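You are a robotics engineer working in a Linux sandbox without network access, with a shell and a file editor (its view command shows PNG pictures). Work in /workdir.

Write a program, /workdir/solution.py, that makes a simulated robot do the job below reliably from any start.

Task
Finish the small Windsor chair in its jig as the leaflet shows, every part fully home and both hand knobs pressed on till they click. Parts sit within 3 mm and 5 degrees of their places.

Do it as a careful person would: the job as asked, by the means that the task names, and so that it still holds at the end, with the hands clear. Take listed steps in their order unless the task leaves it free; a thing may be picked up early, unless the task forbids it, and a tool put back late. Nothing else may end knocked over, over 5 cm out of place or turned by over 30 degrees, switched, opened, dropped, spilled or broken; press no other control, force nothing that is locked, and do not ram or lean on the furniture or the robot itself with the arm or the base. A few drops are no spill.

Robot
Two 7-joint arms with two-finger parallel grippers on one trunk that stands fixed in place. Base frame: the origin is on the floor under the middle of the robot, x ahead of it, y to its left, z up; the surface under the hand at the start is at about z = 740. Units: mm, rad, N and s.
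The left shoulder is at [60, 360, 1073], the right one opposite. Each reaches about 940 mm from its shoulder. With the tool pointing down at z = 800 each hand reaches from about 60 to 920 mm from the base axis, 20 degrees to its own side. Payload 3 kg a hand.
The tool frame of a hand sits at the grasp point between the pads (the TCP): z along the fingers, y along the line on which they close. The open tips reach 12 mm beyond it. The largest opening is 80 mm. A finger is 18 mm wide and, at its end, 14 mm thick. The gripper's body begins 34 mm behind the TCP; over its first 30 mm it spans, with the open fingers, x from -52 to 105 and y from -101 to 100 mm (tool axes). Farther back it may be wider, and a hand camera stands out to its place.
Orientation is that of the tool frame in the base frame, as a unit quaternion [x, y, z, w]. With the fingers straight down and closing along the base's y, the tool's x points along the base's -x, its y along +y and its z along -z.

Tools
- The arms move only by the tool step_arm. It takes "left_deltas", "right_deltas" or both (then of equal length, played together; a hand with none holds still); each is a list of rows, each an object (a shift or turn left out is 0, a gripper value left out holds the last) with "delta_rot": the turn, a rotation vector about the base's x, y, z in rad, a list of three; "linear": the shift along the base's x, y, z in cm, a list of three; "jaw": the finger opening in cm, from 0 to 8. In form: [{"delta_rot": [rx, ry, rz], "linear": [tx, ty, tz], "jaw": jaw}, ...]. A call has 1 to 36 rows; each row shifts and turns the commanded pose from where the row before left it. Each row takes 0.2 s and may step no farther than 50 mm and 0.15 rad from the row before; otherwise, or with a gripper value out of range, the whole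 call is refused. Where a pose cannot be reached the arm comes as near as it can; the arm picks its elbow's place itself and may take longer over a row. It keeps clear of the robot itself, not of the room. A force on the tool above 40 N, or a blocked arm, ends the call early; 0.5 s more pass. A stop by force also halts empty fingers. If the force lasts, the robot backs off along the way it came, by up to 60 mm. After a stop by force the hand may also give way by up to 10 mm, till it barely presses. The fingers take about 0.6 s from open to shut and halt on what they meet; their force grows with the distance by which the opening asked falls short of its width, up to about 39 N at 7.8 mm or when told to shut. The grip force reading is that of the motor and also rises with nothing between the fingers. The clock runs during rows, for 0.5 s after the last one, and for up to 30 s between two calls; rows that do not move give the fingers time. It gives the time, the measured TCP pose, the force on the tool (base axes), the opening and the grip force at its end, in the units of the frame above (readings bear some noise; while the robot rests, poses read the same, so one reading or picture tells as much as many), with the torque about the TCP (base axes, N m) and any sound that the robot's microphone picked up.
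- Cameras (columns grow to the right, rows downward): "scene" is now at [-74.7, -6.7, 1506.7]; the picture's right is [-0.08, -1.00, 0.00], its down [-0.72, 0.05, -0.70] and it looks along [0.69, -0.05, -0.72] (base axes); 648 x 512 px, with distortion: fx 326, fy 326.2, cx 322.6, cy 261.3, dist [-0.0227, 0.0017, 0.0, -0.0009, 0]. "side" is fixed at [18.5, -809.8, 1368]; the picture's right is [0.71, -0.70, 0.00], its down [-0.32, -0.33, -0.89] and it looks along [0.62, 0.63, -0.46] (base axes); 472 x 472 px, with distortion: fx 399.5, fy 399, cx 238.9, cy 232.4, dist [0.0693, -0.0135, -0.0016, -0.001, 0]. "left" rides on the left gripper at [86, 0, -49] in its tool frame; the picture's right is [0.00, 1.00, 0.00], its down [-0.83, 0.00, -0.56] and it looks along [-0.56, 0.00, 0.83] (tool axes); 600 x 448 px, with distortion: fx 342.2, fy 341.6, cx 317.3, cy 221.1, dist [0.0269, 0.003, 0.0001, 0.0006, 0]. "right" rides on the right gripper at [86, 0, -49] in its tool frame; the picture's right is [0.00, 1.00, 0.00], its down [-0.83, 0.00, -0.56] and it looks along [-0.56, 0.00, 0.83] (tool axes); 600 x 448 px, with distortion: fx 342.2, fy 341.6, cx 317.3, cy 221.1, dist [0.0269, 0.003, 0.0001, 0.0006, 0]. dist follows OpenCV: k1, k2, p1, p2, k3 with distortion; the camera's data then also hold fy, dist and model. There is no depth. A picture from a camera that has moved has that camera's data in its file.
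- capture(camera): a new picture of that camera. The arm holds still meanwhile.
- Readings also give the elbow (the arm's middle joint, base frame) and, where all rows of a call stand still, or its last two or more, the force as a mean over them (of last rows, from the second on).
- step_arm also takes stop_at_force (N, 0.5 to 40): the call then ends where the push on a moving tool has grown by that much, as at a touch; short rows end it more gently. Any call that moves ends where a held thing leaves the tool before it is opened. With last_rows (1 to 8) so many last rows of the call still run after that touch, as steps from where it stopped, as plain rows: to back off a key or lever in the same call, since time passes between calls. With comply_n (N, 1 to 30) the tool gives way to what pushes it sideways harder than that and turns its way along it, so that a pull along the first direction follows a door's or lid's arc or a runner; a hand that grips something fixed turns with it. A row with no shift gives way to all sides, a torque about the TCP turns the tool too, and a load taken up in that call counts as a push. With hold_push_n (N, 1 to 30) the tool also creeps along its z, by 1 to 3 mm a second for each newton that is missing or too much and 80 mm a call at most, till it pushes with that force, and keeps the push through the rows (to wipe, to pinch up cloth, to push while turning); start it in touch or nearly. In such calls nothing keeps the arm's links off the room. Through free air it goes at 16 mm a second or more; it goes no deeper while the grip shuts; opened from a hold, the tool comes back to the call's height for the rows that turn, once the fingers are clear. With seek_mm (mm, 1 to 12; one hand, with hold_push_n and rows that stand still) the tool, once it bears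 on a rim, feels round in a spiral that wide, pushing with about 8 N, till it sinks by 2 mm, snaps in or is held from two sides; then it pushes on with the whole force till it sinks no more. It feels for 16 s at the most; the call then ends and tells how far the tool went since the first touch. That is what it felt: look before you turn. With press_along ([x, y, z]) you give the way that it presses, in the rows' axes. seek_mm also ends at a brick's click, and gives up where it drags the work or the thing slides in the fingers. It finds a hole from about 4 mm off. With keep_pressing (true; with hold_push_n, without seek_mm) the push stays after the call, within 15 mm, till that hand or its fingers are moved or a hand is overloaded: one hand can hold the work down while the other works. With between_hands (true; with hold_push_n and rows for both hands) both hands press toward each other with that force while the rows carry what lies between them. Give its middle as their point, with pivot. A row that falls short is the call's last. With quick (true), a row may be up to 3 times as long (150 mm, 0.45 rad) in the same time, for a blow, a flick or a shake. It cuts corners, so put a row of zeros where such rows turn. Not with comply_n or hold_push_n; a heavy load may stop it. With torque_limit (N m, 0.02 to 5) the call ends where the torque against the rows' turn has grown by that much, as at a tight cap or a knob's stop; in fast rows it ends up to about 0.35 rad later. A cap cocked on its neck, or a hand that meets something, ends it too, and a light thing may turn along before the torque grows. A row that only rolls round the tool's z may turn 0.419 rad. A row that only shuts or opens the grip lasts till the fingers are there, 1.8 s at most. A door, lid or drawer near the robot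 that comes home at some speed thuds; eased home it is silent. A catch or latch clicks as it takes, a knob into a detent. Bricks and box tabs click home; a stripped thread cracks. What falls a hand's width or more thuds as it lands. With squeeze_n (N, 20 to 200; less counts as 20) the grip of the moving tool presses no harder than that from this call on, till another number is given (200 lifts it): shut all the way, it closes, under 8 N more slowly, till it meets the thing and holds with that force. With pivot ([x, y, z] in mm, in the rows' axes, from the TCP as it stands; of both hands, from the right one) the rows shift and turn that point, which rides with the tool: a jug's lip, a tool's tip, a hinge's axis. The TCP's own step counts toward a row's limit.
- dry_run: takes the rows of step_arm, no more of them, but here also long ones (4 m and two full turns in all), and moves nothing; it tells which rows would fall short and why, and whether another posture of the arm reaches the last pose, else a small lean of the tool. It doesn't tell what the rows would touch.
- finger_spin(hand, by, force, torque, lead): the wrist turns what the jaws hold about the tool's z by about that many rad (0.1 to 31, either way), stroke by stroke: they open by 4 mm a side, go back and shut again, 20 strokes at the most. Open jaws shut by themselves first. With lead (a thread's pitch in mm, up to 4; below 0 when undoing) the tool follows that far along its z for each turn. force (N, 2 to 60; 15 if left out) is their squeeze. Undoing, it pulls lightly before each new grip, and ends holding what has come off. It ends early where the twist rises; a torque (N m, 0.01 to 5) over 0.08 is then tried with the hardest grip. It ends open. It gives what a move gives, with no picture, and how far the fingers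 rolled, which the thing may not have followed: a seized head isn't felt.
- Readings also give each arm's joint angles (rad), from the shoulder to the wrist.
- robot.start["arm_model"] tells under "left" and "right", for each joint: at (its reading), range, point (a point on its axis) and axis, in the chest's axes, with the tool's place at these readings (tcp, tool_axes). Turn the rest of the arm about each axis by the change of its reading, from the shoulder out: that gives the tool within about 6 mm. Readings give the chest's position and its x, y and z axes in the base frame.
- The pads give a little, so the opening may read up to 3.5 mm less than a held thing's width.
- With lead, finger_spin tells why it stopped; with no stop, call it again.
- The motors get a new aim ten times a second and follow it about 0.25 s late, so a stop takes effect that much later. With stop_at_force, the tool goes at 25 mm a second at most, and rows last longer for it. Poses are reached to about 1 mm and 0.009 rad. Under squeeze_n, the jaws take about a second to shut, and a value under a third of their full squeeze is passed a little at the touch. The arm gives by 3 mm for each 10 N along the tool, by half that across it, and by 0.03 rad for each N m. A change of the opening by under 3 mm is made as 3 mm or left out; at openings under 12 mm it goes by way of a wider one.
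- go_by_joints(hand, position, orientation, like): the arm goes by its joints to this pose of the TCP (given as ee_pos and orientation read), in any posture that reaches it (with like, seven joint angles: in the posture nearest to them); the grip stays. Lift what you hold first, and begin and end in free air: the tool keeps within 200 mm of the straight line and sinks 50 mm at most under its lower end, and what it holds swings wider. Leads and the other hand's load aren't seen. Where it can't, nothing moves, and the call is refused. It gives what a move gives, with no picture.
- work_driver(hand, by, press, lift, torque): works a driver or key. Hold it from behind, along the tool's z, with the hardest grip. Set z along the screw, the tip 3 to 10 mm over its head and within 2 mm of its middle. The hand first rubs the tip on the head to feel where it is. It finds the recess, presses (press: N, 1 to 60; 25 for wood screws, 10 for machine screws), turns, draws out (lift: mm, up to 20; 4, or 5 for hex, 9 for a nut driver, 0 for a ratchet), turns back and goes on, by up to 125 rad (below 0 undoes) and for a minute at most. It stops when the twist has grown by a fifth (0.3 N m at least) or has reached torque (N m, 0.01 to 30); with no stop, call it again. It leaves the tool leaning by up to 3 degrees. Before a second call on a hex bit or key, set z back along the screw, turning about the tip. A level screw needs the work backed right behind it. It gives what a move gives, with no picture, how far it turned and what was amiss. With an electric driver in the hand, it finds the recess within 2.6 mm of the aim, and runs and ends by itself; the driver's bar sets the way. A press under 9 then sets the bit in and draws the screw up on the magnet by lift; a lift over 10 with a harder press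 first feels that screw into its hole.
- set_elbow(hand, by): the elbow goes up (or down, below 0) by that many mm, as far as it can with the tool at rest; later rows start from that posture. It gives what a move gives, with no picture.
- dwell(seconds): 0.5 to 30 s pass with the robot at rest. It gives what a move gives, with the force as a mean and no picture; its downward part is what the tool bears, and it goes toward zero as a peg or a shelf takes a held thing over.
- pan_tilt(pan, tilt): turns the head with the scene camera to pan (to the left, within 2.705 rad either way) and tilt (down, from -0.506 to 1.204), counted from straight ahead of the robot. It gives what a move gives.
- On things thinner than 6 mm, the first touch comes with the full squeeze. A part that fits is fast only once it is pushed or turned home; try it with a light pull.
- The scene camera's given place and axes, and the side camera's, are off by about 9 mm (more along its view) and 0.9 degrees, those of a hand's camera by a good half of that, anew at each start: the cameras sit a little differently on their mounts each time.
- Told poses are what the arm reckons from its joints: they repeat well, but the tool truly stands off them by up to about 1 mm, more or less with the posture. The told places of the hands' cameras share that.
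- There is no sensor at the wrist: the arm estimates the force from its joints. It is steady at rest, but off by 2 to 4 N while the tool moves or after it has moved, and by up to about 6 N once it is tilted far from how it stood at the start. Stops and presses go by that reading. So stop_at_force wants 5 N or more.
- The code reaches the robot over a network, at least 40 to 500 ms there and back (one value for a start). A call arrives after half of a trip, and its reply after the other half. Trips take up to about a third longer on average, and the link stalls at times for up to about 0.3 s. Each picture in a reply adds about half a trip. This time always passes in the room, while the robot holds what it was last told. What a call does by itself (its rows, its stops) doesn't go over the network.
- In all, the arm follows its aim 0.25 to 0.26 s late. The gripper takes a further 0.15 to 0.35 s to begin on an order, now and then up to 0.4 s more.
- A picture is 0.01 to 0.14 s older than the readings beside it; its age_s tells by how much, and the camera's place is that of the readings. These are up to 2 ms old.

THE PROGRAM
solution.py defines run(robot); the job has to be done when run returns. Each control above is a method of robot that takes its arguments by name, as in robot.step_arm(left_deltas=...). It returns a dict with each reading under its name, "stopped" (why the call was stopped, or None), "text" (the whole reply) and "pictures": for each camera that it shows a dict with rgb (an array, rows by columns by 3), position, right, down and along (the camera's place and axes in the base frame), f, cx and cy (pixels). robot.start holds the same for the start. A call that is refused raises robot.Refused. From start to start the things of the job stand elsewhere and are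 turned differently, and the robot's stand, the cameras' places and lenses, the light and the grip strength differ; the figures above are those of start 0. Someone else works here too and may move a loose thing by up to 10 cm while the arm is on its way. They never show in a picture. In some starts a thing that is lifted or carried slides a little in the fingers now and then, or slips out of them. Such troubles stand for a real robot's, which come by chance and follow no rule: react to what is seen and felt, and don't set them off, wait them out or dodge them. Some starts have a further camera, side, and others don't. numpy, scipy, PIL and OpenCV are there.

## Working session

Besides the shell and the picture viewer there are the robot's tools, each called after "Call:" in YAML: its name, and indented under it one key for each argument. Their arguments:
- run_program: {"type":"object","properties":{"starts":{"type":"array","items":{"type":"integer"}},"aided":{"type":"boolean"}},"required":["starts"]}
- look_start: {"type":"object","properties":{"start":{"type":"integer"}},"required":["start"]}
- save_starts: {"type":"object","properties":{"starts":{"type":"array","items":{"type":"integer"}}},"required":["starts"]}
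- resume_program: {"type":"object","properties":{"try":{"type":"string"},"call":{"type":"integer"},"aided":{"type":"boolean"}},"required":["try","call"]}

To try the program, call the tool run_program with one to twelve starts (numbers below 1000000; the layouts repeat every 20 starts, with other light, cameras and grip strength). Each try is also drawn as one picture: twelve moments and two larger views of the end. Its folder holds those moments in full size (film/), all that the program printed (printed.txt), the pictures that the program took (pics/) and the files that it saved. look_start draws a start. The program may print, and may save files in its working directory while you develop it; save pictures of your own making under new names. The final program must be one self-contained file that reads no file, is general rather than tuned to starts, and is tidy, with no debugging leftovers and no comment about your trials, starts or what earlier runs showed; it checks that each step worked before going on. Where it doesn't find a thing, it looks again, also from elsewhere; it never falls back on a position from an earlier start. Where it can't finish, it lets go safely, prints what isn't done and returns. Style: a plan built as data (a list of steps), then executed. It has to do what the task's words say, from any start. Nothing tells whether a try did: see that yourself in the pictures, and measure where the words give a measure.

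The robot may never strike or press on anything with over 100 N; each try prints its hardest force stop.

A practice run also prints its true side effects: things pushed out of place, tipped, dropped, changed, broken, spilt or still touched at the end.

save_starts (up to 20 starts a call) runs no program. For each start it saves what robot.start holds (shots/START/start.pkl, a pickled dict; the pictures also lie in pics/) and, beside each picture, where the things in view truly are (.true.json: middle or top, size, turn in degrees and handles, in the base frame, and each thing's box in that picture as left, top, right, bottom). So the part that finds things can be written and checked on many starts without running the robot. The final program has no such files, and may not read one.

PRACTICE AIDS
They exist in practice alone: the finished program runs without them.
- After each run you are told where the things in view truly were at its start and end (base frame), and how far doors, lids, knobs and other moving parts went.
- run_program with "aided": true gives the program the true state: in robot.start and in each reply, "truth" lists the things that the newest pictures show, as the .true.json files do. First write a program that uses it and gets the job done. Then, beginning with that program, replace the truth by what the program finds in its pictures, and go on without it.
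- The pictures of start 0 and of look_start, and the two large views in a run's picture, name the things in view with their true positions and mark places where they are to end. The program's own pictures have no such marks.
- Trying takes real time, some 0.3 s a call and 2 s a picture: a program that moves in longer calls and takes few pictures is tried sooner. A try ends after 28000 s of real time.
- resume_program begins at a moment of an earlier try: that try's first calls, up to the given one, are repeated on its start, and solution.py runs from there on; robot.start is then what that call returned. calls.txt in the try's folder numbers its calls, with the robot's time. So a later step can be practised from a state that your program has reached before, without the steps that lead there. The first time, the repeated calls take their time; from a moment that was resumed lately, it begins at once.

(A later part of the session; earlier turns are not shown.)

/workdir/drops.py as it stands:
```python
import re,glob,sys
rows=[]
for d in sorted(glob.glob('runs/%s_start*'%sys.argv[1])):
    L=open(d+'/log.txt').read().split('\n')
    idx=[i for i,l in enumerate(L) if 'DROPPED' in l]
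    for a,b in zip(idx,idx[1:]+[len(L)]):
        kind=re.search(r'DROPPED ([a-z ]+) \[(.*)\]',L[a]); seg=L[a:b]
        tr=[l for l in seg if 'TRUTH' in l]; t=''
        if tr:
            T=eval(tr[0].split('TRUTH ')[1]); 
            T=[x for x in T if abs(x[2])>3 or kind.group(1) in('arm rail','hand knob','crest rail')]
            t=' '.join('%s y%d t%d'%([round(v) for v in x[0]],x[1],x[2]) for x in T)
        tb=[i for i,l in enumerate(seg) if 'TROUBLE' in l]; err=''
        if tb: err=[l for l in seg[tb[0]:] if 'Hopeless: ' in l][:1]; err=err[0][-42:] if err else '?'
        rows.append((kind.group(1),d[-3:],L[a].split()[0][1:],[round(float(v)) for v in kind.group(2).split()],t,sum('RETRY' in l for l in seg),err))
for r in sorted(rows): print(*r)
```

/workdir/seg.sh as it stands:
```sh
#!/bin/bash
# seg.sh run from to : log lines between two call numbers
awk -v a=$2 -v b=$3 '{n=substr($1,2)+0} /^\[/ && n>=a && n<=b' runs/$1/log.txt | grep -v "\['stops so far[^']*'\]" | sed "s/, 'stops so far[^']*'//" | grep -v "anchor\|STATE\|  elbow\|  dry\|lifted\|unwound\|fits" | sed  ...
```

Call:
run_program:
  starts: [279,280,281,282,283,284,285,286]
  aided: true

```text
start 279: the program ran to its end; ended at 1855 s after 1040 calls; force stops 1, the hardest at 40 N; side effects: none; picture: runs/033_start279/film.png
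truly, at the start (base frame, mm): long spindle middle [640.0, 261.0, 835.0], turned -101.0 degrees; long spindle middle [631.0, 217.0, 835.0], turned -101.0 degrees; long spindle middle [623.0, 173.0, 835.0], turned -101.0 degrees; long spindle middle [614.0, 129.0, 835.0], turned -101.0 degrees; long spindle middle [605.0, 85.0, 835.0], turned -101.0 degrees; short spindle middle [582.0, 250.0, 789.0], turned -101.0 degrees; short spindle middle [573.0, 206.0, 789.0], turned -101.0 degrees; short spindle middle [564.0, 162.0, 789.0], turned -101.0 degrees; short spindle middle [556.0, 117.0, 789.0], turned -101.0 degrees; arm post middle [524.0, 238.0, 793.0], turned -101.0 degrees; arm post middle [506.0, 150.0, 793.0], turned -101.0 degrees; bent arm rail middle [533.0, -424.0, 758.0], turned -75.0 degrees; curved crest rail middle [360.0, -305.0, 755.0], turned -93.0 degrees; walnut leg wedge middle [388.0, 260.0, 759.0], turned -96.0 degrees; walnut hand knob middle [390.0, -89.0, 748.0], turned -29.0 degrees; walnut hand knob middle [540.0, -266.0, 748.0], turned 79.0 degrees
truly, at the end (base frame, mm): long spindle middle [595.0, -44.0, 946.0], turned -111.0 degrees; long spindle middle [611.0, -70.0, 946.0], turned -164.0 degrees; long spindle middle [616.0, -100.0, 946.0], turned 180.0 degrees; long spindle middle [611.0, -130.0, 946.0], turned 161.0 degrees; long spindle middle [597.0, -155.0, 946.0], turned -150.0 degrees; short spindle middle [568.0, -179.0, 900.0], turned -120.0 degrees; short spindle middle [568.0, -22.0, 900.0], turned -12.0 degrees; short spindle middle [534.0, -13.0, 900.0], turned -117.0 degrees; short spindle middle [534.0, -188.0, 900.0], turned -42.0 degrees; arm post middle [492.0, -13.0, 904.0], turned -127.0 degrees; arm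 post middle [492.0, -189.0, 904.0], turned -97.0 degrees; bent arm rail middle [563.0, -176.0, 843.0], turned -150.0 degrees; curved crest rail middle [360.0, -305.0, 755.0], turned -93.0 degrees; walnut leg wedge middle [471.0, -153.0, 878.0], turned -90.0 degrees; walnut leg wedge middle [554.0, -136.0, 877.0], turned -90.0 degrees; walnut hand knob middle [390.0, -89.0, 748.0], turned -29.0 degrees
wedge 3 of 4: the wedge slipped out of the fingers
OK 
long spindle 5 of 5: the long spindle slipped out of the fingers
OK 
short spindle 1 of 4: the short spindle slipped out of the fingers
short spindle 1 of 4: the short spindle wasn't gripped
OK 
arm post 1 of 2: the arm post slipped out of the fingers
OK 
arm rail: the arm rail slipped out of the fingers
FAIL arm rail the arm rail isn't to be seen anywhere

start 280: the program ran to its end; ended at 1062 s after 703 calls; force stops 0; side effects: none; picture: runs/033_start280/film.png
truly, at the start (base frame, mm): long spindle middle [726.0, 285.0, 835.0], turned -63.0 degrees; long spindle middle [746.0, 244.0, 835.0], turned -63.0 degrees; long spindle middle [766.0, 204.0, 835.0], turned -63.0 degrees; long spindle middle [786.0, 164.0, 835.0], turned -63.0 degrees; long spindle middle [807.0, 124.0, 835.0], turned -63.0 degrees; short spindle middle [687.0, 240.0, 789.0], turned -63.0 degrees; short spindle middle [707.0, 200.0, 789.0], turned -63.0 degrees; short spindle middle [727.0, 159.0, 789.0], turned -63.0 degrees; short spindle middle [747.0, 119.0, 789.0], turned -63.0 degrees; arm post middle [648.0, 195.0, 793.0], turned -63.0 degrees; arm post middle [688.0, 115.0, 793.0], turned -63.0 degrees; bent arm rail middle [688.0, -339.0, 753.0], turned -11.0 degrees; curved crest rail middle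 [453.0, -155.0, 755.0], turned -80.0 degrees; walnut leg wedge middle [521.0, 166.0, 759.0], turned -122.0 degrees; walnut leg wedge middle [500.0, 132.0, 759.0], turned -122.0 degrees; walnut leg wedge middle [479.0, 98.0, 759.0], turned -122.0 degrees
truly, at the end (base frame, mm): long spindle middle [695.0, -157.0, 946.0], turned -91.0 degrees; long spindle middle [716.0, -100.0, 946.0], turned -126.0 degrees; long spindle middle [710.0, -70.0, 946.0], turned -101.0 degrees; long spindle middle [695.0, -43.0, 946.0], turned -75.0 degrees; long spindle middle [711.0, -130.0, 946.0], turned -174.0 degrees; short spindle middle [668.0, -178.0, 900.0], turned 7.0 degrees; short spindle middle [668.0, -22.0, 900.0], turned -2.0 degrees; short spindle middle [634.0, -188.0, 900.0], turned -17.0 degrees; short spindle middle [634.0, -12.0, 900.0], turned -74.0 degrees; arm post middle [592.0, -188.0, 904.0], turned 24.0 degrees; arm post middle [592.0, -12.0, 904.0], turned -40.0 degrees; bent arm rail middle [747.0, -262.0, 752.0], turned 139.0 degrees; curved crest rail middle [453.0, -155.0, 755.0], turned -80.0 degrees; walnut leg wedge middle [654.0, -64.0, 877.0], turned -90.0 degrees; walnut leg wedge middle [654.0, -136.0, 877.0], turned -90.0 degrees; walnut leg wedge middle [570.0, -48.0, 878.0], turned -90.0 degrees
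OK (no drop)
OK (no drop)
short spindle 1 of 4: the short spindle slipped out of the fingers
OK 
arm post 1 of 2: the arm post slipped out of the fingers
OK 
arm rail: the arm rail slipped out of the fingers
FAIL arm rail neither hand can take the arm rail to its place

start 281: the program ran to its end; ended at 3436 s after 1879 calls; force stops 0; side effects: none; picture: runs/033_start281/film.png
truly, at the start (base frame, mm): long spindle middle [665.0, 350.0, 835.0], turned -89.0 degrees; long spindle middle [666.0, 305.0, 835.0], turned -89.0 degrees; long spindle middle [666.0, 260.0, 835.0], turned -89.0 degrees; long spindle middle [667.0, 215.0, 835.0], turned -89.0 degrees; long spindle middle [667.0, 170.0, 835.0], turned -89.0 degrees; short spindle middle [610.0, 327.0, 789.0], turned -89.0 degrees; short spindle middle [611.0, 282.0, 789.0], turned -89.0 degrees; short spindle middle [612.0, 237.0, 789.0], turned -89.0 degrees; short spindle middle [612.0, 192.0, 789.0], turned -89.0 degrees; arm post middle [556.0, 304.0, 793.0], turned -89.0 degrees; arm post middle [557.0, 214.0, 793.0], turned -89.0 degrees; bent arm rail middle [585.0, -377.0, 752.0], turned 79.0 degrees; curved crest rail middle [390.0, -434.0, 755.0], turned 19.0 degrees; walnut leg wedge middle [419.0, 330.0, 759.0], turned -118.0 degrees; walnut leg wedge middle [401.0, 295.0, 759.0], turned -118.0 degrees; walnut leg wedge middle [382.0, 260.0, 759.0], turned -118.0 degrees
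truly, at the end (base frame, mm): long spindle middle [610.0, -20.0, 946.0], turned -132.0 degrees; long spindle middle [616.0, -50.0, 946.0], turned -178.0 degrees; long spindle middle [611.0, -80.0, 946.0], turned 159.0 degrees; long spindle middle [595.0, -107.0, 946.0], turned -82.0 degrees; long spindle middle [732.0, -186.0, 745.0], turned -1.0 degrees; short spindle middle [568.0, -128.0, 900.0], turned 28.0 degrees; short spindle middle [534.0, 38.0, 900.0], turned -108.0 degrees; short spindle middle [568.0, 28.0, 900.0], turned 7.0 degrees; short spindle middle [534.0, -138.0, 900.0], turned -149.0 degrees; arm post middle [492.0, 38.0, 904.0], turned 82.0 degrees; arm post middle [492.0, -138.0, 904.0], turned -98.0 degrees; bent arm rail middle [549.0, -50.0, 937.0], turned -90.0 degrees; curved crest rail middle [596.0, -50.0, 1033.0], turned -90.0 degrees; walnut leg wedge middle [554.0, -86.0, 877.0], turned -90.0 degrees; walnut leg wedge middle [373.0, 263.0, 759.0], turned -94.0 degrees; walnut leg wedge middle [368.0, 224.0, 759.0], turned -94.0 degrees
wedge 2 of 4: the wedge slipped out of the fingers
wedge 2 of 4: the wedge isn't where it was
wedge 2 of 4: the wedge isn't where it was
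OK 
wedge 3 of 4: the wedge isn't where it was
wedge 3 of 4: the wedge isn't where it was
wedge 3 of 4: the wedge isn't where it was
wedge 3 of 4: the wedge isn't where it was
wedge 3 of 4: the wedge isn't where it was
wedge 3 of 4: the wedge isn't where it was
wedge 3 of 4: the wedge isn't where it was
wedge 3 of 4: the wedge isn't where it was
wedge 3 of 4: the wedge isn't where it was
wedge 3 of 4: the wedge isn't where it was
wedge 3 of 4: the wedge isn't where it was
wedge 3 of 4: the wedge isn't where it was
wedge 3 of 4: the wedge isn't where it was
wedge 3 of 4: the wedge isn't where it was
FAIL wedge 3 of 4 wedge 3 of 4 failed 14 times
wedge 4 of 4: the wedge wasn't gripped
wedge 4 of 4: the wedge wasn't gripped
wedge 4 of 4: the wedge isn't where it was
wedge 4 of 4: the wedge wasn't gripped
wedge 4 of 4: the wedge isn't where it was
wedge 4 of 4: the wedge isn't where it was
wedge 4 of 4: the wedge isn't where it was
wedge 4 of 4: the wedge wasn't gripped
wedge 4 of 4: the wedge wasn't gripped
wedge 4 of 4: the wedge isn't where it was
wedge 4 of 4: the wedge wasn't gripped
wedge 4 of 4: the wedge wasn't gripped
wedge 4 of 4: the wedge wasn't gripped
wedge 4 of 4: the wedge isn't where it was
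FAIL wedge 4 of 4 wedge 4 of 4 failed 14 times
long spindle 1 of 5: the long spindle isn't in its place
OK 
FAIL long spindle 5 of 5 neither hand can take the long spindle to its place
short spindle 3 of 4: the short spindle isn't in its place
OK 
arm post 2 of 2: the arm post slipped out of the fingers
OK 
arm rail: the arm rail slipped out of the fingers
OK 
hand knob 2 of 2: the hand knob slipped out of the fingers
OK 
crest rail: the crest rail slipped out of the fingers
OK

start 282: the program ran to its end; ended at 3700 s after 2042 calls; force stops 1, the hardest at 49 N; side effects: none; picture: runs/033_start282/film.png
truly, at the start (base frame, mm): long spindle middle [618.0, 315.0, 835.0], turned -78.0 degrees; long spindle middle [627.0, 271.0, 835.0], turned -78.0 degrees; long spindle middle [636.0, 227.0, 835.0], turned -78.0 degrees; long spindle middle [645.0, 183.0, 835.0], turned -78.0 degrees; long spindle middle [654.0, 139.0, 835.0], turned -78.0 degrees; short spindle middle [569.0, 282.0, 789.0], turned -78.0 degrees; short spindle middle [578.0, 238.0, 789.0], turned -78.0 degrees; short spindle middle [587.0, 194.0, 789.0], turned -78.0 degrees; short spindle middle [596.0, 150.0, 789.0], turned -78.0 degrees; arm post middle [519.0, 249.0, 793.0], turned -78.0 degrees; arm post middle [538.0, 161.0, 793.0], turned -78.0 degrees; bent arm rail middle [645.0, -367.0, 758.0], turned -88.0 degrees; curved crest rail middle [462.0, -278.0, 755.0], turned 37.0 degrees; walnut leg wedge middle [424.0, 174.0, 759.0], turned -103.0 degrees; walnut leg wedge middle [416.0, 135.0, 759.0], turned -103.0 degrees; walnut leg wedge middle [407.0, 96.0, 759.0], turned -103.0 degrees
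truly, at the end (base frame, mm): long spindle middle [622.0, 107.0, 766.0], turned -43.0 degrees; long spindle middle [660.0, -79.0, 946.0], turned -91.0 degrees; long spindle middle [665.0, -49.0, 946.0], turned -122.0 degrees; long spindle middle [661.0, -18.0, 946.0], turned -89.0 degrees; long spindle middle [402.0, -104.0, 745.0], turned 180.0 degrees; short spindle middle [617.0, -127.0, 900.0], turned 12.0 degrees; short spindle middle [583.0, -136.0, 900.0], turned 126.0 degrees; short spindle middle [619.0, 30.0, 900.0], turned -2.0 degrees; short spindle middle [585.0, 39.0, 900.0], turned 29.0 degrees; arm post middle [543.0, 40.0, 906.0], turned -91.0 degrees; arm post middle [541.0, -136.0, 906.0], turned -62.0 degrees; bent arm rail middle [598.0, -48.0, 939.0], turned 89.0 degrees; curved crest rail middle [640.0, -43.0, 1036.0], turned -100.0 degrees; walnut leg wedge middle [424.0, 178.0, 765.0], turned -103.0 degrees; walnut leg wedge middle [519.0, -100.0, 878.0], turned -91.0 degrees; walnut leg wedge middle [605.0, -13.0, 877.0], turned -91.0 degrees
wedge 4 of 4: the wedge slipped out of the fingers
wedge 4 of 4: the wedge isn't where it was
wedge 4 of 4: the wedge isn't where it was
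FAIL wedge 4 of 4 neither hand can take the wedge to its place
long spindle 1 of 5: the long spindle slipped out of the fingers
long spindle 1 of 5: the long spindle isn't where it was
long spindle 1 of 5: the long spindle isn't where it was
long spindle 1 of 5: the long spindle isn't where it was
long spindle 1 of 5: the long spindle isn't where it was
long spindle 1 of 5: the long spindle isn't where it was
long spindle 1 of 5: the long spindle isn't where it was
long spindle 1 of 5: the long spindle isn't where it was
long spindle 1 of 5: the long spindle isn't where it was
long spindle 1 of 5: the long spindle isn't where it was
long spindle 1 of 5: the long spindle isn't where it was
long spindle 1 of 5: the long spindle isn't where it was
long spindle 1 of 5: the long spindle isn't where it was
long spindle 1 of 5: the long spindle isn't where it was
FAIL long spindle 1 of 5 long spindle 1 of 5 failed 14 times
short spindle 1 of 4: the short spindle slipped out of the fingers
OK 
arm post 2 of 2: the arm post slipped out of the fingers
OK 
arm rail: the arm rail slipped out of the fingers
arm rail: the arm rail can't be got between the fingers
OK 
hand knob 1 of 2: the hand knob slipped out of the fingers
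OK 
crest rail: the crest rail slipped out of the fingers
crest rail: the crest rail isn't in its place
FAIL crest rail the crest rail isn't to be seen anywhere

start 283: the program ran to its end; ended at 2632 s after 1440 calls; force stops 0; side effects: wc knob on the floor; picture: runs/033_start283/film.png
truly, at the start (base frame, mm): long spindle middle [631.0, 404.0, 835.0], turned -104.0 degrees; long spindle middle [621.0, 360.0, 835.0], turned -104.0 degrees; long spindle middle [610.0, 316.0, 835.0], turned -104.0 degrees; long spindle middle [600.0, 272.0, 835.0], turned -104.0 degrees; long spindle middle [589.0, 229.0, 835.0], turned -104.0 degrees; short spindle middle [573.0, 395.0, 789.0], turned -104.0 degrees; short spindle middle [562.0, 351.0, 789.0], turned -104.0 degrees; short spindle middle [551.0, 307.0, 789.0], turned -104.0 degrees; short spindle middle [541.0, 263.0, 789.0], turned -104.0 degrees; arm post middle [514.0, 386.0, 793.0], turned -104.0 degrees; arm post middle [493.0, 298.0, 793.0], turned -104.0 degrees; bent arm rail middle [580.0, -308.0, 749.0], turned 1.0 degrees; curved crest rail middle [388.0, -166.0, 755.0], turned -97.0 degrees; walnut leg wedge middle [355.0, 427.0, 759.0], turned -76.0 degrees; walnut leg wedge middle [365.0, 388.0, 759.0], turned -76.0 degrees; walnut leg wedge middle [374.0, 350.0, 759.0], turned -76.0 degrees
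truly, at the end (base frame, mm): long spindle middle [610.0, 81.0, 946.0], turned -150.0 degrees; long spindle middle [616.0, 51.0, 946.0], turned 179.0 degrees; long spindle middle [611.0, 21.0, 946.0], turned 145.0 degrees; long spindle middle [596.0, -6.0, 946.0], turned -149.0 degrees; long spindle middle [354.0, 106.0, 745.0], turned 1.0 degrees; short spindle middle [569.0, -28.0, 900.0], turned 30.0 degrees; short spindle middle [568.0, 129.0, 900.0], turned -60.0 degrees; short spindle middle [535.0, -38.0, 900.0], turned 176.0 degrees; short spindle middle [534.0, 138.0, 900.0], turned -76.0 degrees; arm post middle [493.0, -38.0, 904.0], turned -147.0 degrees; arm post middle [704.0, 200.0, 749.0], turned -30.0 degrees; bent arm rail middle [549.0, 50.0, 937.0], turned -90.0 degrees; curved crest rail middle [595.0, 52.0, 1033.0], turned -90.0 degrees; walnut leg wedge middle [471.0, -2.0, 878.0], turned -90.0 degrees; walnut leg wedge middle [554.0, 86.0, 877.0], turned -91.0 degrees; walnut leg wedge middle [494.0, 192.0, 742.0], turned -84.0 degrees
wedge 2 of 4: the wedge slipped out of the fingers
OK 
wedge 4 of 4: the wedge isn't where it was
wedge 4 of 4: the wedge isn't where it was
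wedge 4 of 4: the wedge isn't where it was
wedge 4 of 4: the wedge isn't where it was
wedge 4 of 4: the wedge isn't where it was
wedge 4 of 4: the wedge isn't where it was
wedge 4 of 4: the wedge isn't where it was
wedge 4 of 4: the wedge isn't where it was
wedge 4 of 4: the wedge isn't where it was
wedge 4 of 4: the wedge isn't where it was
wedge 4 of 4: the wedge isn't where it was
wedge 4 of 4: the wedge isn't where it was
FAIL wedge 4 of 4 wedge 4 of 4 failed 14 times
long spindle 2 of 5: the long spindle slipped out of the fingers
OK 
short spindle 3 of 4: the short spindle slipped out of the fingers
OK 
arm rail: the arm rail slipped out of the fingers
OK 
hand knob 2 of 2: the hand knob slipped out of the fingers
FAIL hand knob 2 of 2 the hand knob isn't to be seen anywhere
OK

start 284: the program ran to its end; ended at 2520 s after 1563 calls; force stops 2, the hardest at 49 N; side effects: none; picture: runs/033_start284/film.png
truly, at the start (base frame, mm): long spindle middle [750.0, 253.0, 835.0], turned -88.0 degrees; long spindle middle [751.0, 208.0, 835.0], turned -88.0 degrees; long spindle middle [752.0, 163.0, 835.0], turned -88.0 degrees; long spindle middle [754.0, 118.0, 835.0], turned -88.0 degrees; long spindle middle [755.0, 73.0, 835.0], turned -88.0 degrees; short spindle middle [695.0, 229.0, 789.0], turned -88.0 degrees; short spindle middle [697.0, 184.0, 789.0], turned -88.0 degrees; short spindle middle [698.0, 139.0, 789.0], turned -88.0 degrees; short spindle middle [700.0, 94.0, 789.0], turned -88.0 degrees; arm post middle [641.0, 205.0, 793.0], turned -88.0 degrees; arm post middle [644.0, 115.0, 793.0], turned -88.0 degrees; bent arm rail middle [750.0, -403.0, 749.0], turned 92.0 degrees; curved crest rail middle [522.0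, -421.0, 755.0], turned 30.0 degrees; walnut leg wedge middle [539.0, 115.0, 759.0], turned -102.0 degrees; walnut leg wedge middle [531.0, 76.0, 759.0], turned -102.0 degrees; walnut leg wedge middle [523.0, 37.0, 759.0], turned -102.0 degrees
truly, at the end (base frame, mm): long spindle middle [766.0, -149.0, 946.0], turned -106.0 degrees; long spindle middle [749.0, 217.0, 835.0], turned -88.0 degrees; long spindle middle [755.0, 187.0, 840.0], turned -88.0 degrees; long spindle middle [761.0, -179.0, 946.0], turned 160.0 degrees; long spindle middle [746.0, -206.0, 946.0], turned -112.0 degrees; short spindle middle [823.0, 1.0, 746.0], turned -43.0 degrees; short spindle middle [684.0, -62.0, 900.0], turned -120.0 degrees; short spindle middle [685.0, -238.0, 900.0], turned 133.0 degrees; short spindle middle [719.0, -228.0, 900.0], turned -142.0 degrees; arm post middle [642.0, -62.0, 905.0], turned -166.0 degrees; arm post middle [643.0, -238.0, 905.0], turned -119.0 degrees; bent arm rail middle [699.0, -150.0, 937.0], turned -90.0 degrees; curved crest rail middle [745.0, -148.0, 1030.0], turned -90.0 degrees; walnut leg wedge middle [620.0, -202.0, 878.0], turned -90.0 degrees; walnut leg wedge middle [704.0, -114.0, 877.0], turned -90.0 degrees; walnut leg wedge middle [556.0, -101.0, 747.0], turned -97.0 degrees
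wedge 2 of 4: the wedge slipped out of the fingers
OK 
wedge 3 of 4: the wedge isn't where it was
FAIL wedge 4 of 4 neither hand can take the wedge to its place
long spindle 3 of 5: the long spindle slipped out of the fingers
OK 
long spindle 4 of 5: the long spindle isn't where it was
long spindle 4 of 5: the long spindle isn't where it was
long spindle 4 of 5: the long spindle isn't where it was
long spindle 4 of 5: the long spindle isn't where it was
long spindle 4 of 5: the long spindle isn't where it was
long spindle 4 of 5: the long spindle isn't where it was
long spindle 4 of 5: the long spindle isn't where it was
long spindle 4 of 5: the long spindle isn't where it was
long spindle 4 of 5: the long spindle isn't where it was
long spindle 4 of 5: the long spindle isn't where it was
long spindle 4 of 5: the long spindle isn't where it was
long spindle 4 of 5: the long spindle isn't where it was
long spindle 4 of 5: the long spindle isn't where it was
long spindle 4 of 5: the long spindle isn't where it was
FAIL long spindle 4 of 5 long spindle 4 of 5 failed 14 times
short spindle 2 of 4: the short spindle isn't in its place
short spindle 2 of 4: the short spindle isn't where it was
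FAIL short spindle 2 of 4 the short spindle isn't to be seen anywhere
short spindle 3 of 4: the short spindle isn't in its place
arm post 2 of 2: the left hand didn't arrive
arm post 2 of 2: the arm post slipped out of the fingers
OK 
arm rail: the arm rail isn't where it was
arm rail: the arm rail slipped out of the fingers
OK 
OK (no drop)
crest rail: the crest rail slipped out of the fingers
crest rail: the crest rail isn't in its place
FAIL crest rail the crest rail isn't to be seen anywhere

start 285: the program ran to its end; ended at 1874 s after 1195 calls; force stops 0; side effects: none; picture: runs/033_start285/film.png
truly, at the start (base frame, mm): long spindle middle [638.0, 184.0, 835.0], turned -112.0 degrees; long spindle middle [621.0, 142.0, 835.0], turned -112.0 degrees; long spindle middle [605.0, 101.0, 835.0], turned -112.0 degrees; long spindle middle [588.0, 59.0, 835.0], turned -112.0 degrees; long spindle middle [571.0, 17.0, 835.0], turned -112.0 degrees; short spindle middle [579.0, 184.0, 789.0], turned -112.0 degrees; short spindle middle [562.0, 142.0, 789.0], turned -112.0 degrees; short spindle middle [545.0, 100.0, 789.0], turned -112.0 degrees; short spindle middle [528.0, 59.0, 789.0], turned -112.0 degrees; arm post middle [519.0, 183.0, 793.0], turned -112.0 degrees; arm post middle [486.0, 100.0, 793.0], turned -112.0 degrees; bent arm rail middle [547.0, -472.0, 754.0], turned -90.0 degrees; curved crest rail middle [386.0, -453.0, 755.0], turned -114.0 degrees; walnut leg wedge middle [336.0, 229.0, 759.0], turned -80.0 degrees; walnut leg wedge middle [343.0, 190.0, 759.0], turned -80.0 degrees; walnut leg wedge middle [350.0, 150.0, 759.0], turned -80.0 degrees
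truly, at the end (base frame, mm): long spindle middle [546.0, -94.0, 946.0], turned -59.0 degrees; long spindle middle [562.0, -120.0, 946.0], turned -155.0 degrees; long spindle middle [567.0, -150.0, 946.0], turned -180.0 degrees; long spindle middle [561.0, -181.0, 946.0], turned 153.0 degrees; long spindle middle [546.0, -207.0, 946.0], turned -174.0 degrees; short spindle middle [485.0, -238.0, 900.0], turned -112.0 degrees; short spindle middle [485.0, -63.0, 900.0], turned -121.0 degrees; short spindle middle [519.0, -72.0, 900.0], turned 90.0 degrees; short spindle middle [518.0, -229.0, 900.0], turned -175.0 degrees; arm post middle [443.0, -63.0, 904.0], turned -131.0 degrees; arm post middle [442.0, -239.0, 904.0], turned -100.0 degrees; bent arm rail middle [500.0, -150.0, 937.0], turned -90.0 degrees; curved crest rail middle [274.0, -394.0, 767.0], turned -80.0 degrees; walnut leg wedge middle [420.0, -99.0, 878.0], turned -90.0 degrees; walnut leg wedge middle [420.0, -202.0, 878.0], turned -90.0 degrees; walnut leg wedge middle [505.0, -115.0, 877.0], turned 90.0 degrees
wedge 2 of 4: the wedge isn't in its place
OK 
long spindle 5 of 5: the long spindle slipped out of the fingers
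OK 
short spindle 2 of 4: the short spindle slipped out of the fingers
OK 
OK (no drop)
arm rail: the arm rail slipped out of the fingers
OK 
hand knob 1 of 2: the hand knob slipped out of the fingers
OK 
crest rail: the crest rail slipped out of the fingers
FAIL crest rail the crest rail isn't to be seen anywhere

start 286: the program ran to its end; ended at 2832 s after 1496 calls; force stops 1, the hardest at 40 N; side effects: none; picture: runs/033_start286/film.png
truly, at the start (base frame, mm): long spindle middle [807.0, 186.0, 835.0], turned -115.0 degrees; long spindle middle [789.0, 145.0, 835.0], turned -115.0 degrees; long spindle middle [770.0, 104.0, 835.0], turned -115.0 degrees; long spindle middle [751.0, 63.0, 835.0], turned -115.0 degrees; long spindle middle [732.0, 23.0, 835.0], turned -115.0 degrees; short spindle middle [748.0, 189.0, 789.0], turned -115.0 degrees; short spindle middle [729.0, 148.0, 789.0], turned -115.0 degrees; short spindle middle [710.0, 107.0, 789.0], turned -115.0 degrees; short spindle middle [692.0, 66.0, 789.0], turned -115.0 degrees; arm post middle [689.0, 191.0, 793.0], turned -115.0 degrees; arm post middle [651.0, 110.0, 793.0], turned -115.0 degrees; bent arm rail middle [764.0, -442.0, 751.0], turned 7.0 degrees; curved crest rail middle [551.0, -445.0, 755.0], turned -79.0 degrees; walnut leg wedge middle [532.0, 200.0, 759.0], turned -100.0 degrees; walnut leg wedge middle [526.0, 160.0, 759.0], turned -100.0 degrees; walnut leg wedge middle [519.0, 121.0, 759.0], turned -100.0 degrees
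truly, at the end (base frame, mm): long spindle middle [746.0, -94.0, 946.0], turned -125.0 degrees; long spindle middle [761.0, -120.0, 946.0], turned 179.0 degrees; long spindle middle [766.0, -151.0, 946.0], turned 150.0 degrees; long spindle middle [761.0, -181.0, 946.0], turned 134.0 degrees; long spindle middle [745.0, -207.0, 946.0], turned -136.0 degrees; short spindle middle [718.0, -72.0, 900.0], turned -42.0 degrees; short spindle middle [684.0, -63.0, 900.0], turned -120.0 degrees; short spindle middle [684.0, -239.0, 900.0], turned -136.0 degrees; short spindle middle [718.0, -229.0, 900.0], turned -13.0 degrees; arm post middle [642.0, -63.0, 904.0], turned -138.0 degrees; arm post middle [642.0, -239.0, 904.0], turned 112.0 degrees; bent arm rail middle [699.0, -151.0, 937.0], turned -90.0 degrees; curved crest rail middle [749.0, -150.0, 1035.0], turned -90.0 degrees; walnut leg wedge middle [704.0, -114.0, 877.0], turned -90.0 degrees; walnut leg wedge middle [620.0, -99.0, 878.0], turned -90.0 degrees; walnut leg wedge middle [620.0, -203.0, 878.0], turned -90.0 degrees
wedge 1 of 4: the wedge slipped out of the fingers
wedge 1 of 4: the wedge slipped out of the fingers
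wedge 1 of 4: the wedge isn't where it was
FAIL wedge 1 of 4 wedge 1 of 4 failed 14 times
OK (no drop)
short spindle 4 of 4: the short spindle slipped out of the fingers
OK 
arm post 1 of 2: the arm post slipped out of the fingers
OK 
arm post 2 of 2: the arm post isn't where it was
arm rail: the arm rail slipped out of the fingers
arm rail: the arm rail slipped out of the fingers
OK 
hand knob 1 of 2: the hand knob slipped out of the fingers
OK 
crest rail: the crest rail slipped out of the fingers
OK
```

```bash
cd /workdir; python drops.py 033 | cut -c1-150; ./seg.sh 033_start281 130 330 170 | grep -v "seek" | head -64
```

```text
arm post 279 805 [-6, 251, -21]  1 
arm post 280 501 [-59, 113, 128] [7, 258, -126] y48 t91 1 
arm post 281 1488 [15, 232, 100] [-34, 273, -126] y-86 t91 1 
arm post 282 1572 [-43, 299, 68]  1 
arm post 284 1101 [-19, 89, 98] [-55, -18, 9] y55 t91 3 
arm post 286 1028 [-15, 120, 100] [-56, 155, -125] y-40 t86 2 
arm rail 279 894 [-8, 21, 201] [52, -76, -32] y-150 t83 1 ss: the arm rail isn't to be seen anywhere
arm rail 280 665 [-7, -43, 198] [134, -163, -123] y139 t176 1 er hand can take the arm rail to its place
arm rail 281 1608 [94, -419, -13] [88, -333, -126] y70 t2 1 
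arm rail 282 1638 [59, -212, 192] [211, -131, -128] y-122 t179 2 
arm rail 283 1168 [-14, -299, 144] [27, -227, -118] y46 t5 1 
arm rail 284 1245 [92, -232, 218] [32, -188, -122] y-166 t1 1 
arm rail 285 900 [46, -411, -78] [83, -325, -121] y-90 t4 1 
arm rail 286 1196 [17, -300, 194] [105, -294, -126] y9 t2 2 
crest rail 281 1809 [-132, -343, 43] [-140, -396, -120] y-29 t0 1 
crest rail 282 1881 [-78, -138, 79] [-98, -165, -120] y1 t0 2 : the crest rail isn't to be seen anywhere
crest rail 283 1431 [104, 0, 203]  0 
crest rail 284 1425 [-164, -266, 192] [-142, -270, -120] y29 t0 2 : the crest rail isn't to be seen anywhere
crest rail 285 1119 [14, -130, 200] [-189, -243, -108] y-80 t90 1 : the crest rail isn't to be seen anywhere
crest rail 286 1431 [-50, -143, 186] [-124, -190, -120] y35 t0 1 
hand knob 281 1721 [-47, 5, 97]  1 
hand knob 282 1761 [-97, -335, -22]  1 
hand knob 283 1284 [-150, -385, 72]  1 s: the hand knob isn't to be seen anywhere
hand knob 285 981 [-160, -49, 99]  1 
hand knob 286 1322 [-167, -68, -81]  1 
long spindle 279 436 [101, 188, 174] [170, 131, -130] y179 t91 1 
long spindle 281 1094 [83, -56, 189] [220, -136, -130] y-1 t91 1 and can take the long spindle to its place
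long spindle 283 874 [98, 267, 61]  1 
long spindle 284 451 [93, 275, 136] [88, 366, -40] y-88 t6 [94, 336, -35] y-88 t16 15 eless: long spindle 4 of 5 failed 14 times
long spindle 285 406 [103, 116, 178] [134, 62, -121] y-165 t98 1 
short spindle 279 564 [33, 256, 123] [22, 225, -107] y163 t91 2 
short spindle 280 351 [75, 340, -28]  1 
short spindle 281 1318 [23, -88, 122] [29, -222, -120] y149 t108 1 
short spindle 282 1404 [6, 332, -27]  1 
short spindle 283 1046 [39, 259, 92]  1 
short spindle 284 736 [55, 79, 88] [120, 156, -127] y91 t84 3 he short spindle isn't to be seen anywhere
short spindle 285 709 [118, 333, -36]  1 
short spindle 286 967 [60, 266, 66]  1 
wedge 279 160 [-72, 80, 60] [-72, 235, -133] y164 t87 1 
wedge 281 128 [-34, 191, 59] [-142, 294, -116] y99 t87 31 th>.Hopeless: wedge 3 of 4 failed 14 times
wedge 282 188 [-123, 198, 58] [-138, 228, -110] y-103 t17 17 ither hand can take the wedge to its place
wedge 283 156 [-12, 115, 61] [-19, 142, -133] y-84 t87 13 th>.Hopeless: wedge 4 of 4 failed 14 times
wedge 284 144 [-130, 63, 59] [-106, 48, -128] y-97 t64 2 ither hand can take the wedge to its place
wedge 285 147 [43, 36, 59] [15, 89, 2] y-88 t87 1 
wedge 286 112 [-15, 44, 59]  3 th>.Hopeless: wedge 1 of 4 failed 14 times
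[137 193s] in slot? 0.08 [-111.6 347. -130. ] yaw 143.8 lean [0. 0.] [ 0. -20. 5.] ['p134', 'p137']
[146 204s] TRUTH [([42.4, -36.1, 3.4], -91.0, 1), ([-141.5, 294.0, -116.5], 99.0, 87), ([-129.5, 310.0, -115.5], -119.0, 0)]
[146 204s] FALLEN? 0.88 [-141.84 294.29 -117.55] [-156.2 292.1 -118.2] yaw 20.5 lean [56.6 8.5] ['p140', 'p143', 'p146']
[155 221s] FALLEN close 0.89 [-141.95 294.43 -116.28] [-156.3 292.2 -117.1] yaw 8.8 lean [56.5 8.8] ['p149', 'p152', 'p155']
[164 239s] inspect wedge 0.98 [-156.4 292.3 -117.1] yaw 8.9 lean [56.5 8.9] [-0.12 0.06 0. ] ['p158', 'p161', 'p164']
[166 268s] == wedge 2 of 4 right cost 11.46 tilt 87 [-10.56 0. 15.1 ] az 39 90 RELAY [-143.9 159.6 -134.1] yaw 60.0 lean [28.6 49.5]
[174 282s] before grip 0.99 [ 0.4 0.02 -1.5 ] p174
[178 288s] before grip 0.72 [-0.79 -1.23 -0.02] p178
[179 290s] gripped right [-141.61 294.17 -105.32] F [ 0.1 -0.7 0.5] open 12.90
[185 302s] put down -0.11 [-2.1 -2.2 5. ]
[201 328s] inspect wedge 0.94 [-136. 155.4 -135.5] yaw 65.9 lean [ 0. 57.1] [ 7.94 -4.2 -1.38] ['p195', 'p198', 'p201']
[203 355s] == wedge 2 of 4 right cost 11.38 tilt 75 [-12.17 0. 15.19] az 105 75 RELAY [-143.9 159.6 -134.1] yaw 60.0 lean [28.6 49.5]
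[210 366s] before grip 0.72 [-0.84 0.07 0.26] p210
[213 372s] ! right step_arm [-136.91 170.08 -119.43] F [-0.5 0.7 0.6] open 31.80 ["stopped in row 7 (right hand): FORCE"]
[214 372s] before grip 0.78 [-0.17 1.35 -0.66] p214
[215 374s] gripped right [-137.21 169.57 -119.23] F [-0.5 0.8 0.4] open 12.90
[222 386s] put down -0.54 [-0.7 -0.2 2.3]
[235 406s] inspect wedge 0.85 [-140.2 160.2 -134.1] yaw 74.0 lean [15.8 55. ] [3.78 0.65 0. ] ['p229', 'p232', 'p235']
[235 406s] == wedge 2 of 4 left cost 10.44 tilt 95 [-12.17 0. 15.19] az -61 -75 RELAY [-143.9 159.6 -134.1] yaw 60.0 lean [28.6 49.5]
[243 435s] before grip 0.78 [-0.55 -2.34 -0.35] p243
[247 441s] before grip 0.45 [ 0.66 -2.03 0.29] p247
[248 443s] RETRY wedge 2 of 4 the wedge isn't where it was
[259 460s] TRUTH [([-135.6, 174.0, -132.5], 164.0, 87), ([-138.5, 313.0, -115.5], -94.0, 7), ([-143.5, 274.0, -115.5], -94.0, 7)]
[259 460s] FALLEN? 0.87 [-136.68 174.56 -133.28] [-140.6 160.6 -134.1] yaw 74.3 lean [15.5 55.1] ['p253', 'p256', 'p259']
[269 481s] FALLEN close 0.91 [-136.05 174.55 -133.28] [-140.1 160.6 -134.1] yaw 73.9 lean [15.8 55. ] ['p262', 'p265', 'p269']
[279 501s] inspect wedge 0.85 [-140.3 160.3 -134.1] yaw 74.0 lean [15.8 55. ] [-0.27 -0.33 -0. ] ['p272', 'p275', 'p279']
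[279 501s] == wedge 2 of 4 left cost 10.44 tilt 95 [-12.17 0. 15.19] az -61 -75 RELAY [-143.9 159.6 -134.1] yaw 60.0 lean [28.6 49.5]
[287 534s] before grip 0.81 [ 0.32 0. -0.24] p287
[294 543s] before grip 0.91 [ 1.06 -1.24 -1.65] p294
[295 546s] gripped left [-136.46 174.81 -119.94] F [0.5 0.5 1.8] open 12.90
[300 555s] put down -0.50 [-1.2 1. 4. ]
[313 574s] inspect wedge 0.64 [-130.3 148.4 -134.1] yaw 104.6 lean [-14.4 55.4] [ 13.68 -11.17 0. ] ['p307', 'p310', 'p313']
[313 574s] == wedge 2 of 4 left cost 11.08 tilt 87 [-10.56 0. 15.1 ] az -75 -30 RELAY [ -94.6 166.1 -134.1] yaw 150.0 lean [-49.5 28.6]
[319 600s] before grip 0.84 [-0.07 0.75 -1.49] p319
[323 606s] before grip 0.57 [-0.32 0.91 -0.69] p323
[324 608s] gripped left [-133.37 162.3 -122.34] F [ 0.1 -0.6 -1.6] open 12.90
```

```bash
cd /workdir && ./seg.sh 033_start281 324 470 170 | head -50; echo; ./seg.sh 033_start283 240 420 170 | head -50
```

```text
[324 608s] gripped left [-133.37 162.3 -122.34] F [ 0.1 -0.6 -1.6] open 12.90
[331 620s] put down -0.00 [-1. 0.2 7.6]
[344 637s] inspect wedge 0.90 [ -96.3 166.5 -134.1] yaw 150.1 lean [-49.6 28.5] [-1.71 0.47 0. ] ['p338', 'p341', 'p344']
[348 659s] == wedge 2 of 4 right cost 9.61 tilt 52 [-12.9 0. 26.73] az 150 180 
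[357 673s] before grip 0.27 [-0.21 0.69 0.08] p357
[357 673s] RETRY wedge 2 of 4 the wedge isn't where it was
[369 694s] TRUTH [([-151.5, 224.0, -132.5], -120.0, 87), ([-138.5, 313.0, -115.5], -94.0, 7), ([-143.5, 274.0, -115.5], -94.0, 7)]
[369 694s] FALLEN? 0.84 [-152.41 224.91 -133.28] [-139.8 217.8 -134.1] yaw 150.4 lean [-49.8 28.2] ['p363', 'p366', 'p369']
[378 710s] FALLEN close 0.85 [-152.06 224.97 -134.92] [-164.6 232.2 -133.9] yaw 143.6 lean [ 49.5 -28.6] ['p372', 'p375', 'p378']
[387 728s] inspect wedge 0.77 [-139.2 217.9 -134.1] yaw 150.5 lean [-49.8 28.2] [ 25.37 -14.28 -0.18] ['p381', 'p384', 'p387']
[389 746s] == wedge 2 of 4 right cost 11.70 tilt 87 [-10.56 0. 15.1 ] az 75 -15 RELAY [-143.9 159.6 -134.1] yaw 60.0 lean [28.6 49.5]
[399 761s] before grip 0.83 [-0.37 -0.57 -0.3 ] p399
[403 767s] before grip 0.65 [-0.37 -0.79 -0.25] p403
[404 770s] gripped right [-151.9 225.25 -122.02] F [-0.3 0.3 -0.3] open 30.30
[411 784s] put down -0.40 [0.3 0. 1.5]
[426 806s] inspect wedge 0.90 [-142.6 159.2 -134.1] yaw 59.9 lean [28.7 49.5] [ 1.31 -0.38 0. ] ['p420', 'p423', 'p426']
[430 827s] == wedge 2 of 4 right cost 9.11 tilt 52 [-12.9 0. 26.73] az 60 180 
[439 840s] before grip 0.57 [-0.76 -0.88 0.28] p439
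[444 847s] before grip 0.87 [ 0.02 -0.59 -0.48] p444
[445 849s] gripped right [-130.33 181.79 -119.53] F [-1.2 -0.2 3.2] open 12.90
[455 867s] in hand 0.98 [42.5 35.9 13.6] yaw -179.9 lean [-0.1 0.1] moved [ 0.43 -0.04 -0.61 0.16 -0.18 -0.04] [0.99, 0.96]
[460 879s] lowered -0.12 [-0.6 0.1 7.5]
[461 881s] pushed 15 {} -0.20 [-2.5 -1.51 14.8 ] 12.90
[465 884s] set 1.00 [ 41.7 36. -12. ] yaw -180.0 lean [-0. 0.] off [-0.3 -0. 0.03] [1.0, 1.0]
[468 894s] == wedge 3 of 4 left cost 1.72 tilt 20 [ 0. 0. 30.] az -28 0 

[240 364s] in hand 0.97 [-42.4 -51.3 15.3] yaw -0.1 lean [-1.3 -0.3] moved [-0.69 0.46 0.78 0.19 -0.93 -0.16] [1.0, 0.95, 0.95]
[246 374s] ! left step_arm [-41.02 -52.26 19.54] F [1.4 1.8 4.5] open 13.30 ["stopped in row 26 (left hand): FORCE"]
[246 374s] lowered 0.50 [1.4 1.8 4.5]
[247 376s] pushed 15 {} 0.40 [-1.2 3.8 14.1] 13.30
[251 379s] set 0.73 [-41.8 -52.1 -12.1] yaw -0.0 lean [0.1 0. ] off [ 0.17 -0.11 -0.1 ] [0.48, 1.0, 0.88]
[251 379s] in the way [('long spindle', array([ 76.13, 177.89, -129. ])), ('arm post', array([ -20.27, 247.4 , -129. ]))]
[261 421s] inspect long spindle 0.91 [ 76.7 179. -129. ] yaw -33.2 lean [-0. 0.] [ 0.57 1.13 -0. ] ['p258', 'p261']
[261 421s] inspect long spindle 0.90 [ 87.3 222.6 -129. ] yaw -35.8 lean [-0. 0.] [ 0.6 0.92 -0. ] ['p258', 'p261']
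[261 421s] inspect long spindle 0.82 [ 98.2 266.3 -129. ] yaw -52.8 lean [-0. 0.] [ 0.97 0.96 -0. ] ['p258', 'p261']
[261 421s] inspect long spindle 0.84 [ 109.5 310.5 -129. ] yaw -33.9 lean [-0. 0.] [ 1.79 1.37 -0. ] ['p258', 'p261']
[261 421s] inspect long spindle 0.93 [ 119.7 353.9 -129. ] yaw -8.4 lean [-0. -0.] [ 1.37 1.03 -0. ] ['p258', 'p261']
[261 421s] inspect short spindle 0.94 [ 28.9 213.7 -129. ] yaw -19.8 lean [-0. -0.] [0.93 1.07 0. ] ['p258', 'p261']
[261 421s] inspect short spindle 0.85 [ 39.7 257.5 -129. ] yaw -10.8 lean [-0. -0.] [1.27 1.07 0. ] ['p258', 'p261']
[261 421s] inspect short spindle 0.81 [ 50.2 301.2 -129. ] yaw -9.5 lean [-0. -0.] [ 1.17 1.02 -0. ] ['p258', 'p261']
[261 421s] inspect short spindle 0.80 [ 59.9 344.2 -129. ] yaw -6.2 lean [-0. -0.] [0.37 0.32 0. ] ['p258', 'p261']
[261 421s] inspect arm post 0.97 [ -19.1 248.4 -129. ] yaw -14.5 lean [-0. -0.] [ 1.2 1.04 -0. ] ['p258', 'p261']
[261 421s] inspect arm post 0.89 [ 1.9 335.7 -129. ] yaw -11.8 lean [-0. -0.] [ 1.13 0.83 -0. ] ['p258', 'p261']
[261 421s] in the way [('long spindle', array([ 76.71, 179.02, -129. ])), ('arm post', array([ -19.07, 248.44, -129. ]))]
[261 421s] == wedge 4 of 4 right cost 0.00 tilt 56 [-11.24 0. 157.8 ] az 7 90 RELAY [-159.8 -34.8 -128.2] yaw -90.0 lean [ 0. 57.3]
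[270 464s] before grip 0.99 [ 4.25 0.02 -0.06] p270
[274 472s] gripped right [ 65.33 177.3 29.07] F [ 0.2 -1.4 4.9] open 5.80
[283 489s] put down 0.31 [1.7 0.2 4.8]
[285 492s] in the way [('arm post', array([ -19.07, 248.44, -129. ]))]
[289 528s] == wedge 4 of 4 left cost 0.00 tilt 46 [-6.41 0. 70.92] az 15 60 RELAY [ 166.4 109. -125.3] yaw -120.0 lean [28.6 49.6]
[297 541s] before grip 0.90 [-1.28 0.78 0.31] p297
[301 549s] gripped left [-25.2 247.47 -57.26] F [0. 0.8 3.3] open 16.30
[314 572s] ! left step_arm [ 203.11 171.38 -120.08] F [0.3 0.4 4. ] open 16.30 ["stopped in row 14 (left hand): FORCE"]
[314 572s] put down 0.03 [0.3 0.4 4. ]
[316 574s] == wedge 4 of 4 left cost 15.52 tilt 83 [-12.36 7.73 17.28] az -98 -45 RELAY [ -93.9 384.6 -134.1] yaw 60.0 lean [28.6 49.5]
[321 612s] barred right there is no clear way for the right hand [-224.33 302.44 7.28]
[325 615s] before grip 0.73 [ 0.38 -0.37 -0.16] p325
[329 621s] before grip 0.24 [-0.92 -1.99 0.87] p329
[330 623s] RETRY wedge 4 of 4 the wedge isn't where it was
[343 640s] TRUTH [([-41.8, -52.1, 2.7], -90.0, 0), ([41.0, 36.1, 1.7], -91.0, 0), ([-19.2, 142.0, -133.3], -84.0, 87)]
[343 640s] FALLEN? 0.72 [ -19.31 141.48 -133.28] [ -33.7 139.9 -134.1] yaw 6.3 lean [56.9 6.3] ['p337', 'p340', 'p343']
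[353 657s] FALLEN close 0.79 [ -19.06 141.77 -133.28] [ -33.4 140.2 -134.1] yaw 6.4 lean [56.9 6.3] ['p346', 'p350', 'p353']
[363 674s] inspect wedge 0.73 [ -33.5 140.4 -134.1] yaw 6.0 lean [56.9 5.9] [-0.01 0.23 0. ] ['p356', 'p360', 'p363']
[363 674s] == wedge 4 of 4 left cost 15.09 tilt 83 [-12.36 7.73 17.28] az -99 -45 RELAY [ -93.9 384.6 -134.1] yaw 60.0 lean [28.6 49.5]
[370 713s] before grip 0.77 [ 0.53 -0.28 -0.18] p370
[374 719s] before grip 0.00 [0. 0. 0.] p374
[375 721s] RETRY wedge 4 of 4 the wedge isn't where it was
[386 735s] TRUTH [([-41.8, -52.1, 2.7], -90.0, 0), ([41.0, 36.1, 1.7], -91.0, 0), ([-19.2, 142.0, -133.3], -84.0, 87)]
[386 735s] FALLEN? 0.67 [ -19.6 141.62 -133.28] [ -34. 140.4 -134.1] yaw 4.7 lean [57. 4.7] ['p380', 'p383', 'p386']
[396 754s] FALLEN close 0.71 [ -19.05 141.87 -133.28] [ -33.4 140.2 -134.1] yaw 6.7 lean [56.8 6.7] ['p389', 'p393', 'p396']
[406 772s] inspect wedge 0.76 [ -33.5 140.2 -134.1] yaw 6.1 lean [56.9 6.1] [-0.04 -0.01 -0. ] ['p399', 'p403', 'p406']
[406 772s] == wedge 4 of 4 left cost 15.10 tilt 83 [-12.36 7.73 17.28] az -99 -45 RELAY [ -93.9 384.6 -134.1] yaw 60.0 lean [28.6 49.5]
[413 811s] before grip 0.67 [ 0.7 0.14 -0.19] p413
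[420 819s] before grip 0.15 [-0.23 1.53 -0.47] p420
```

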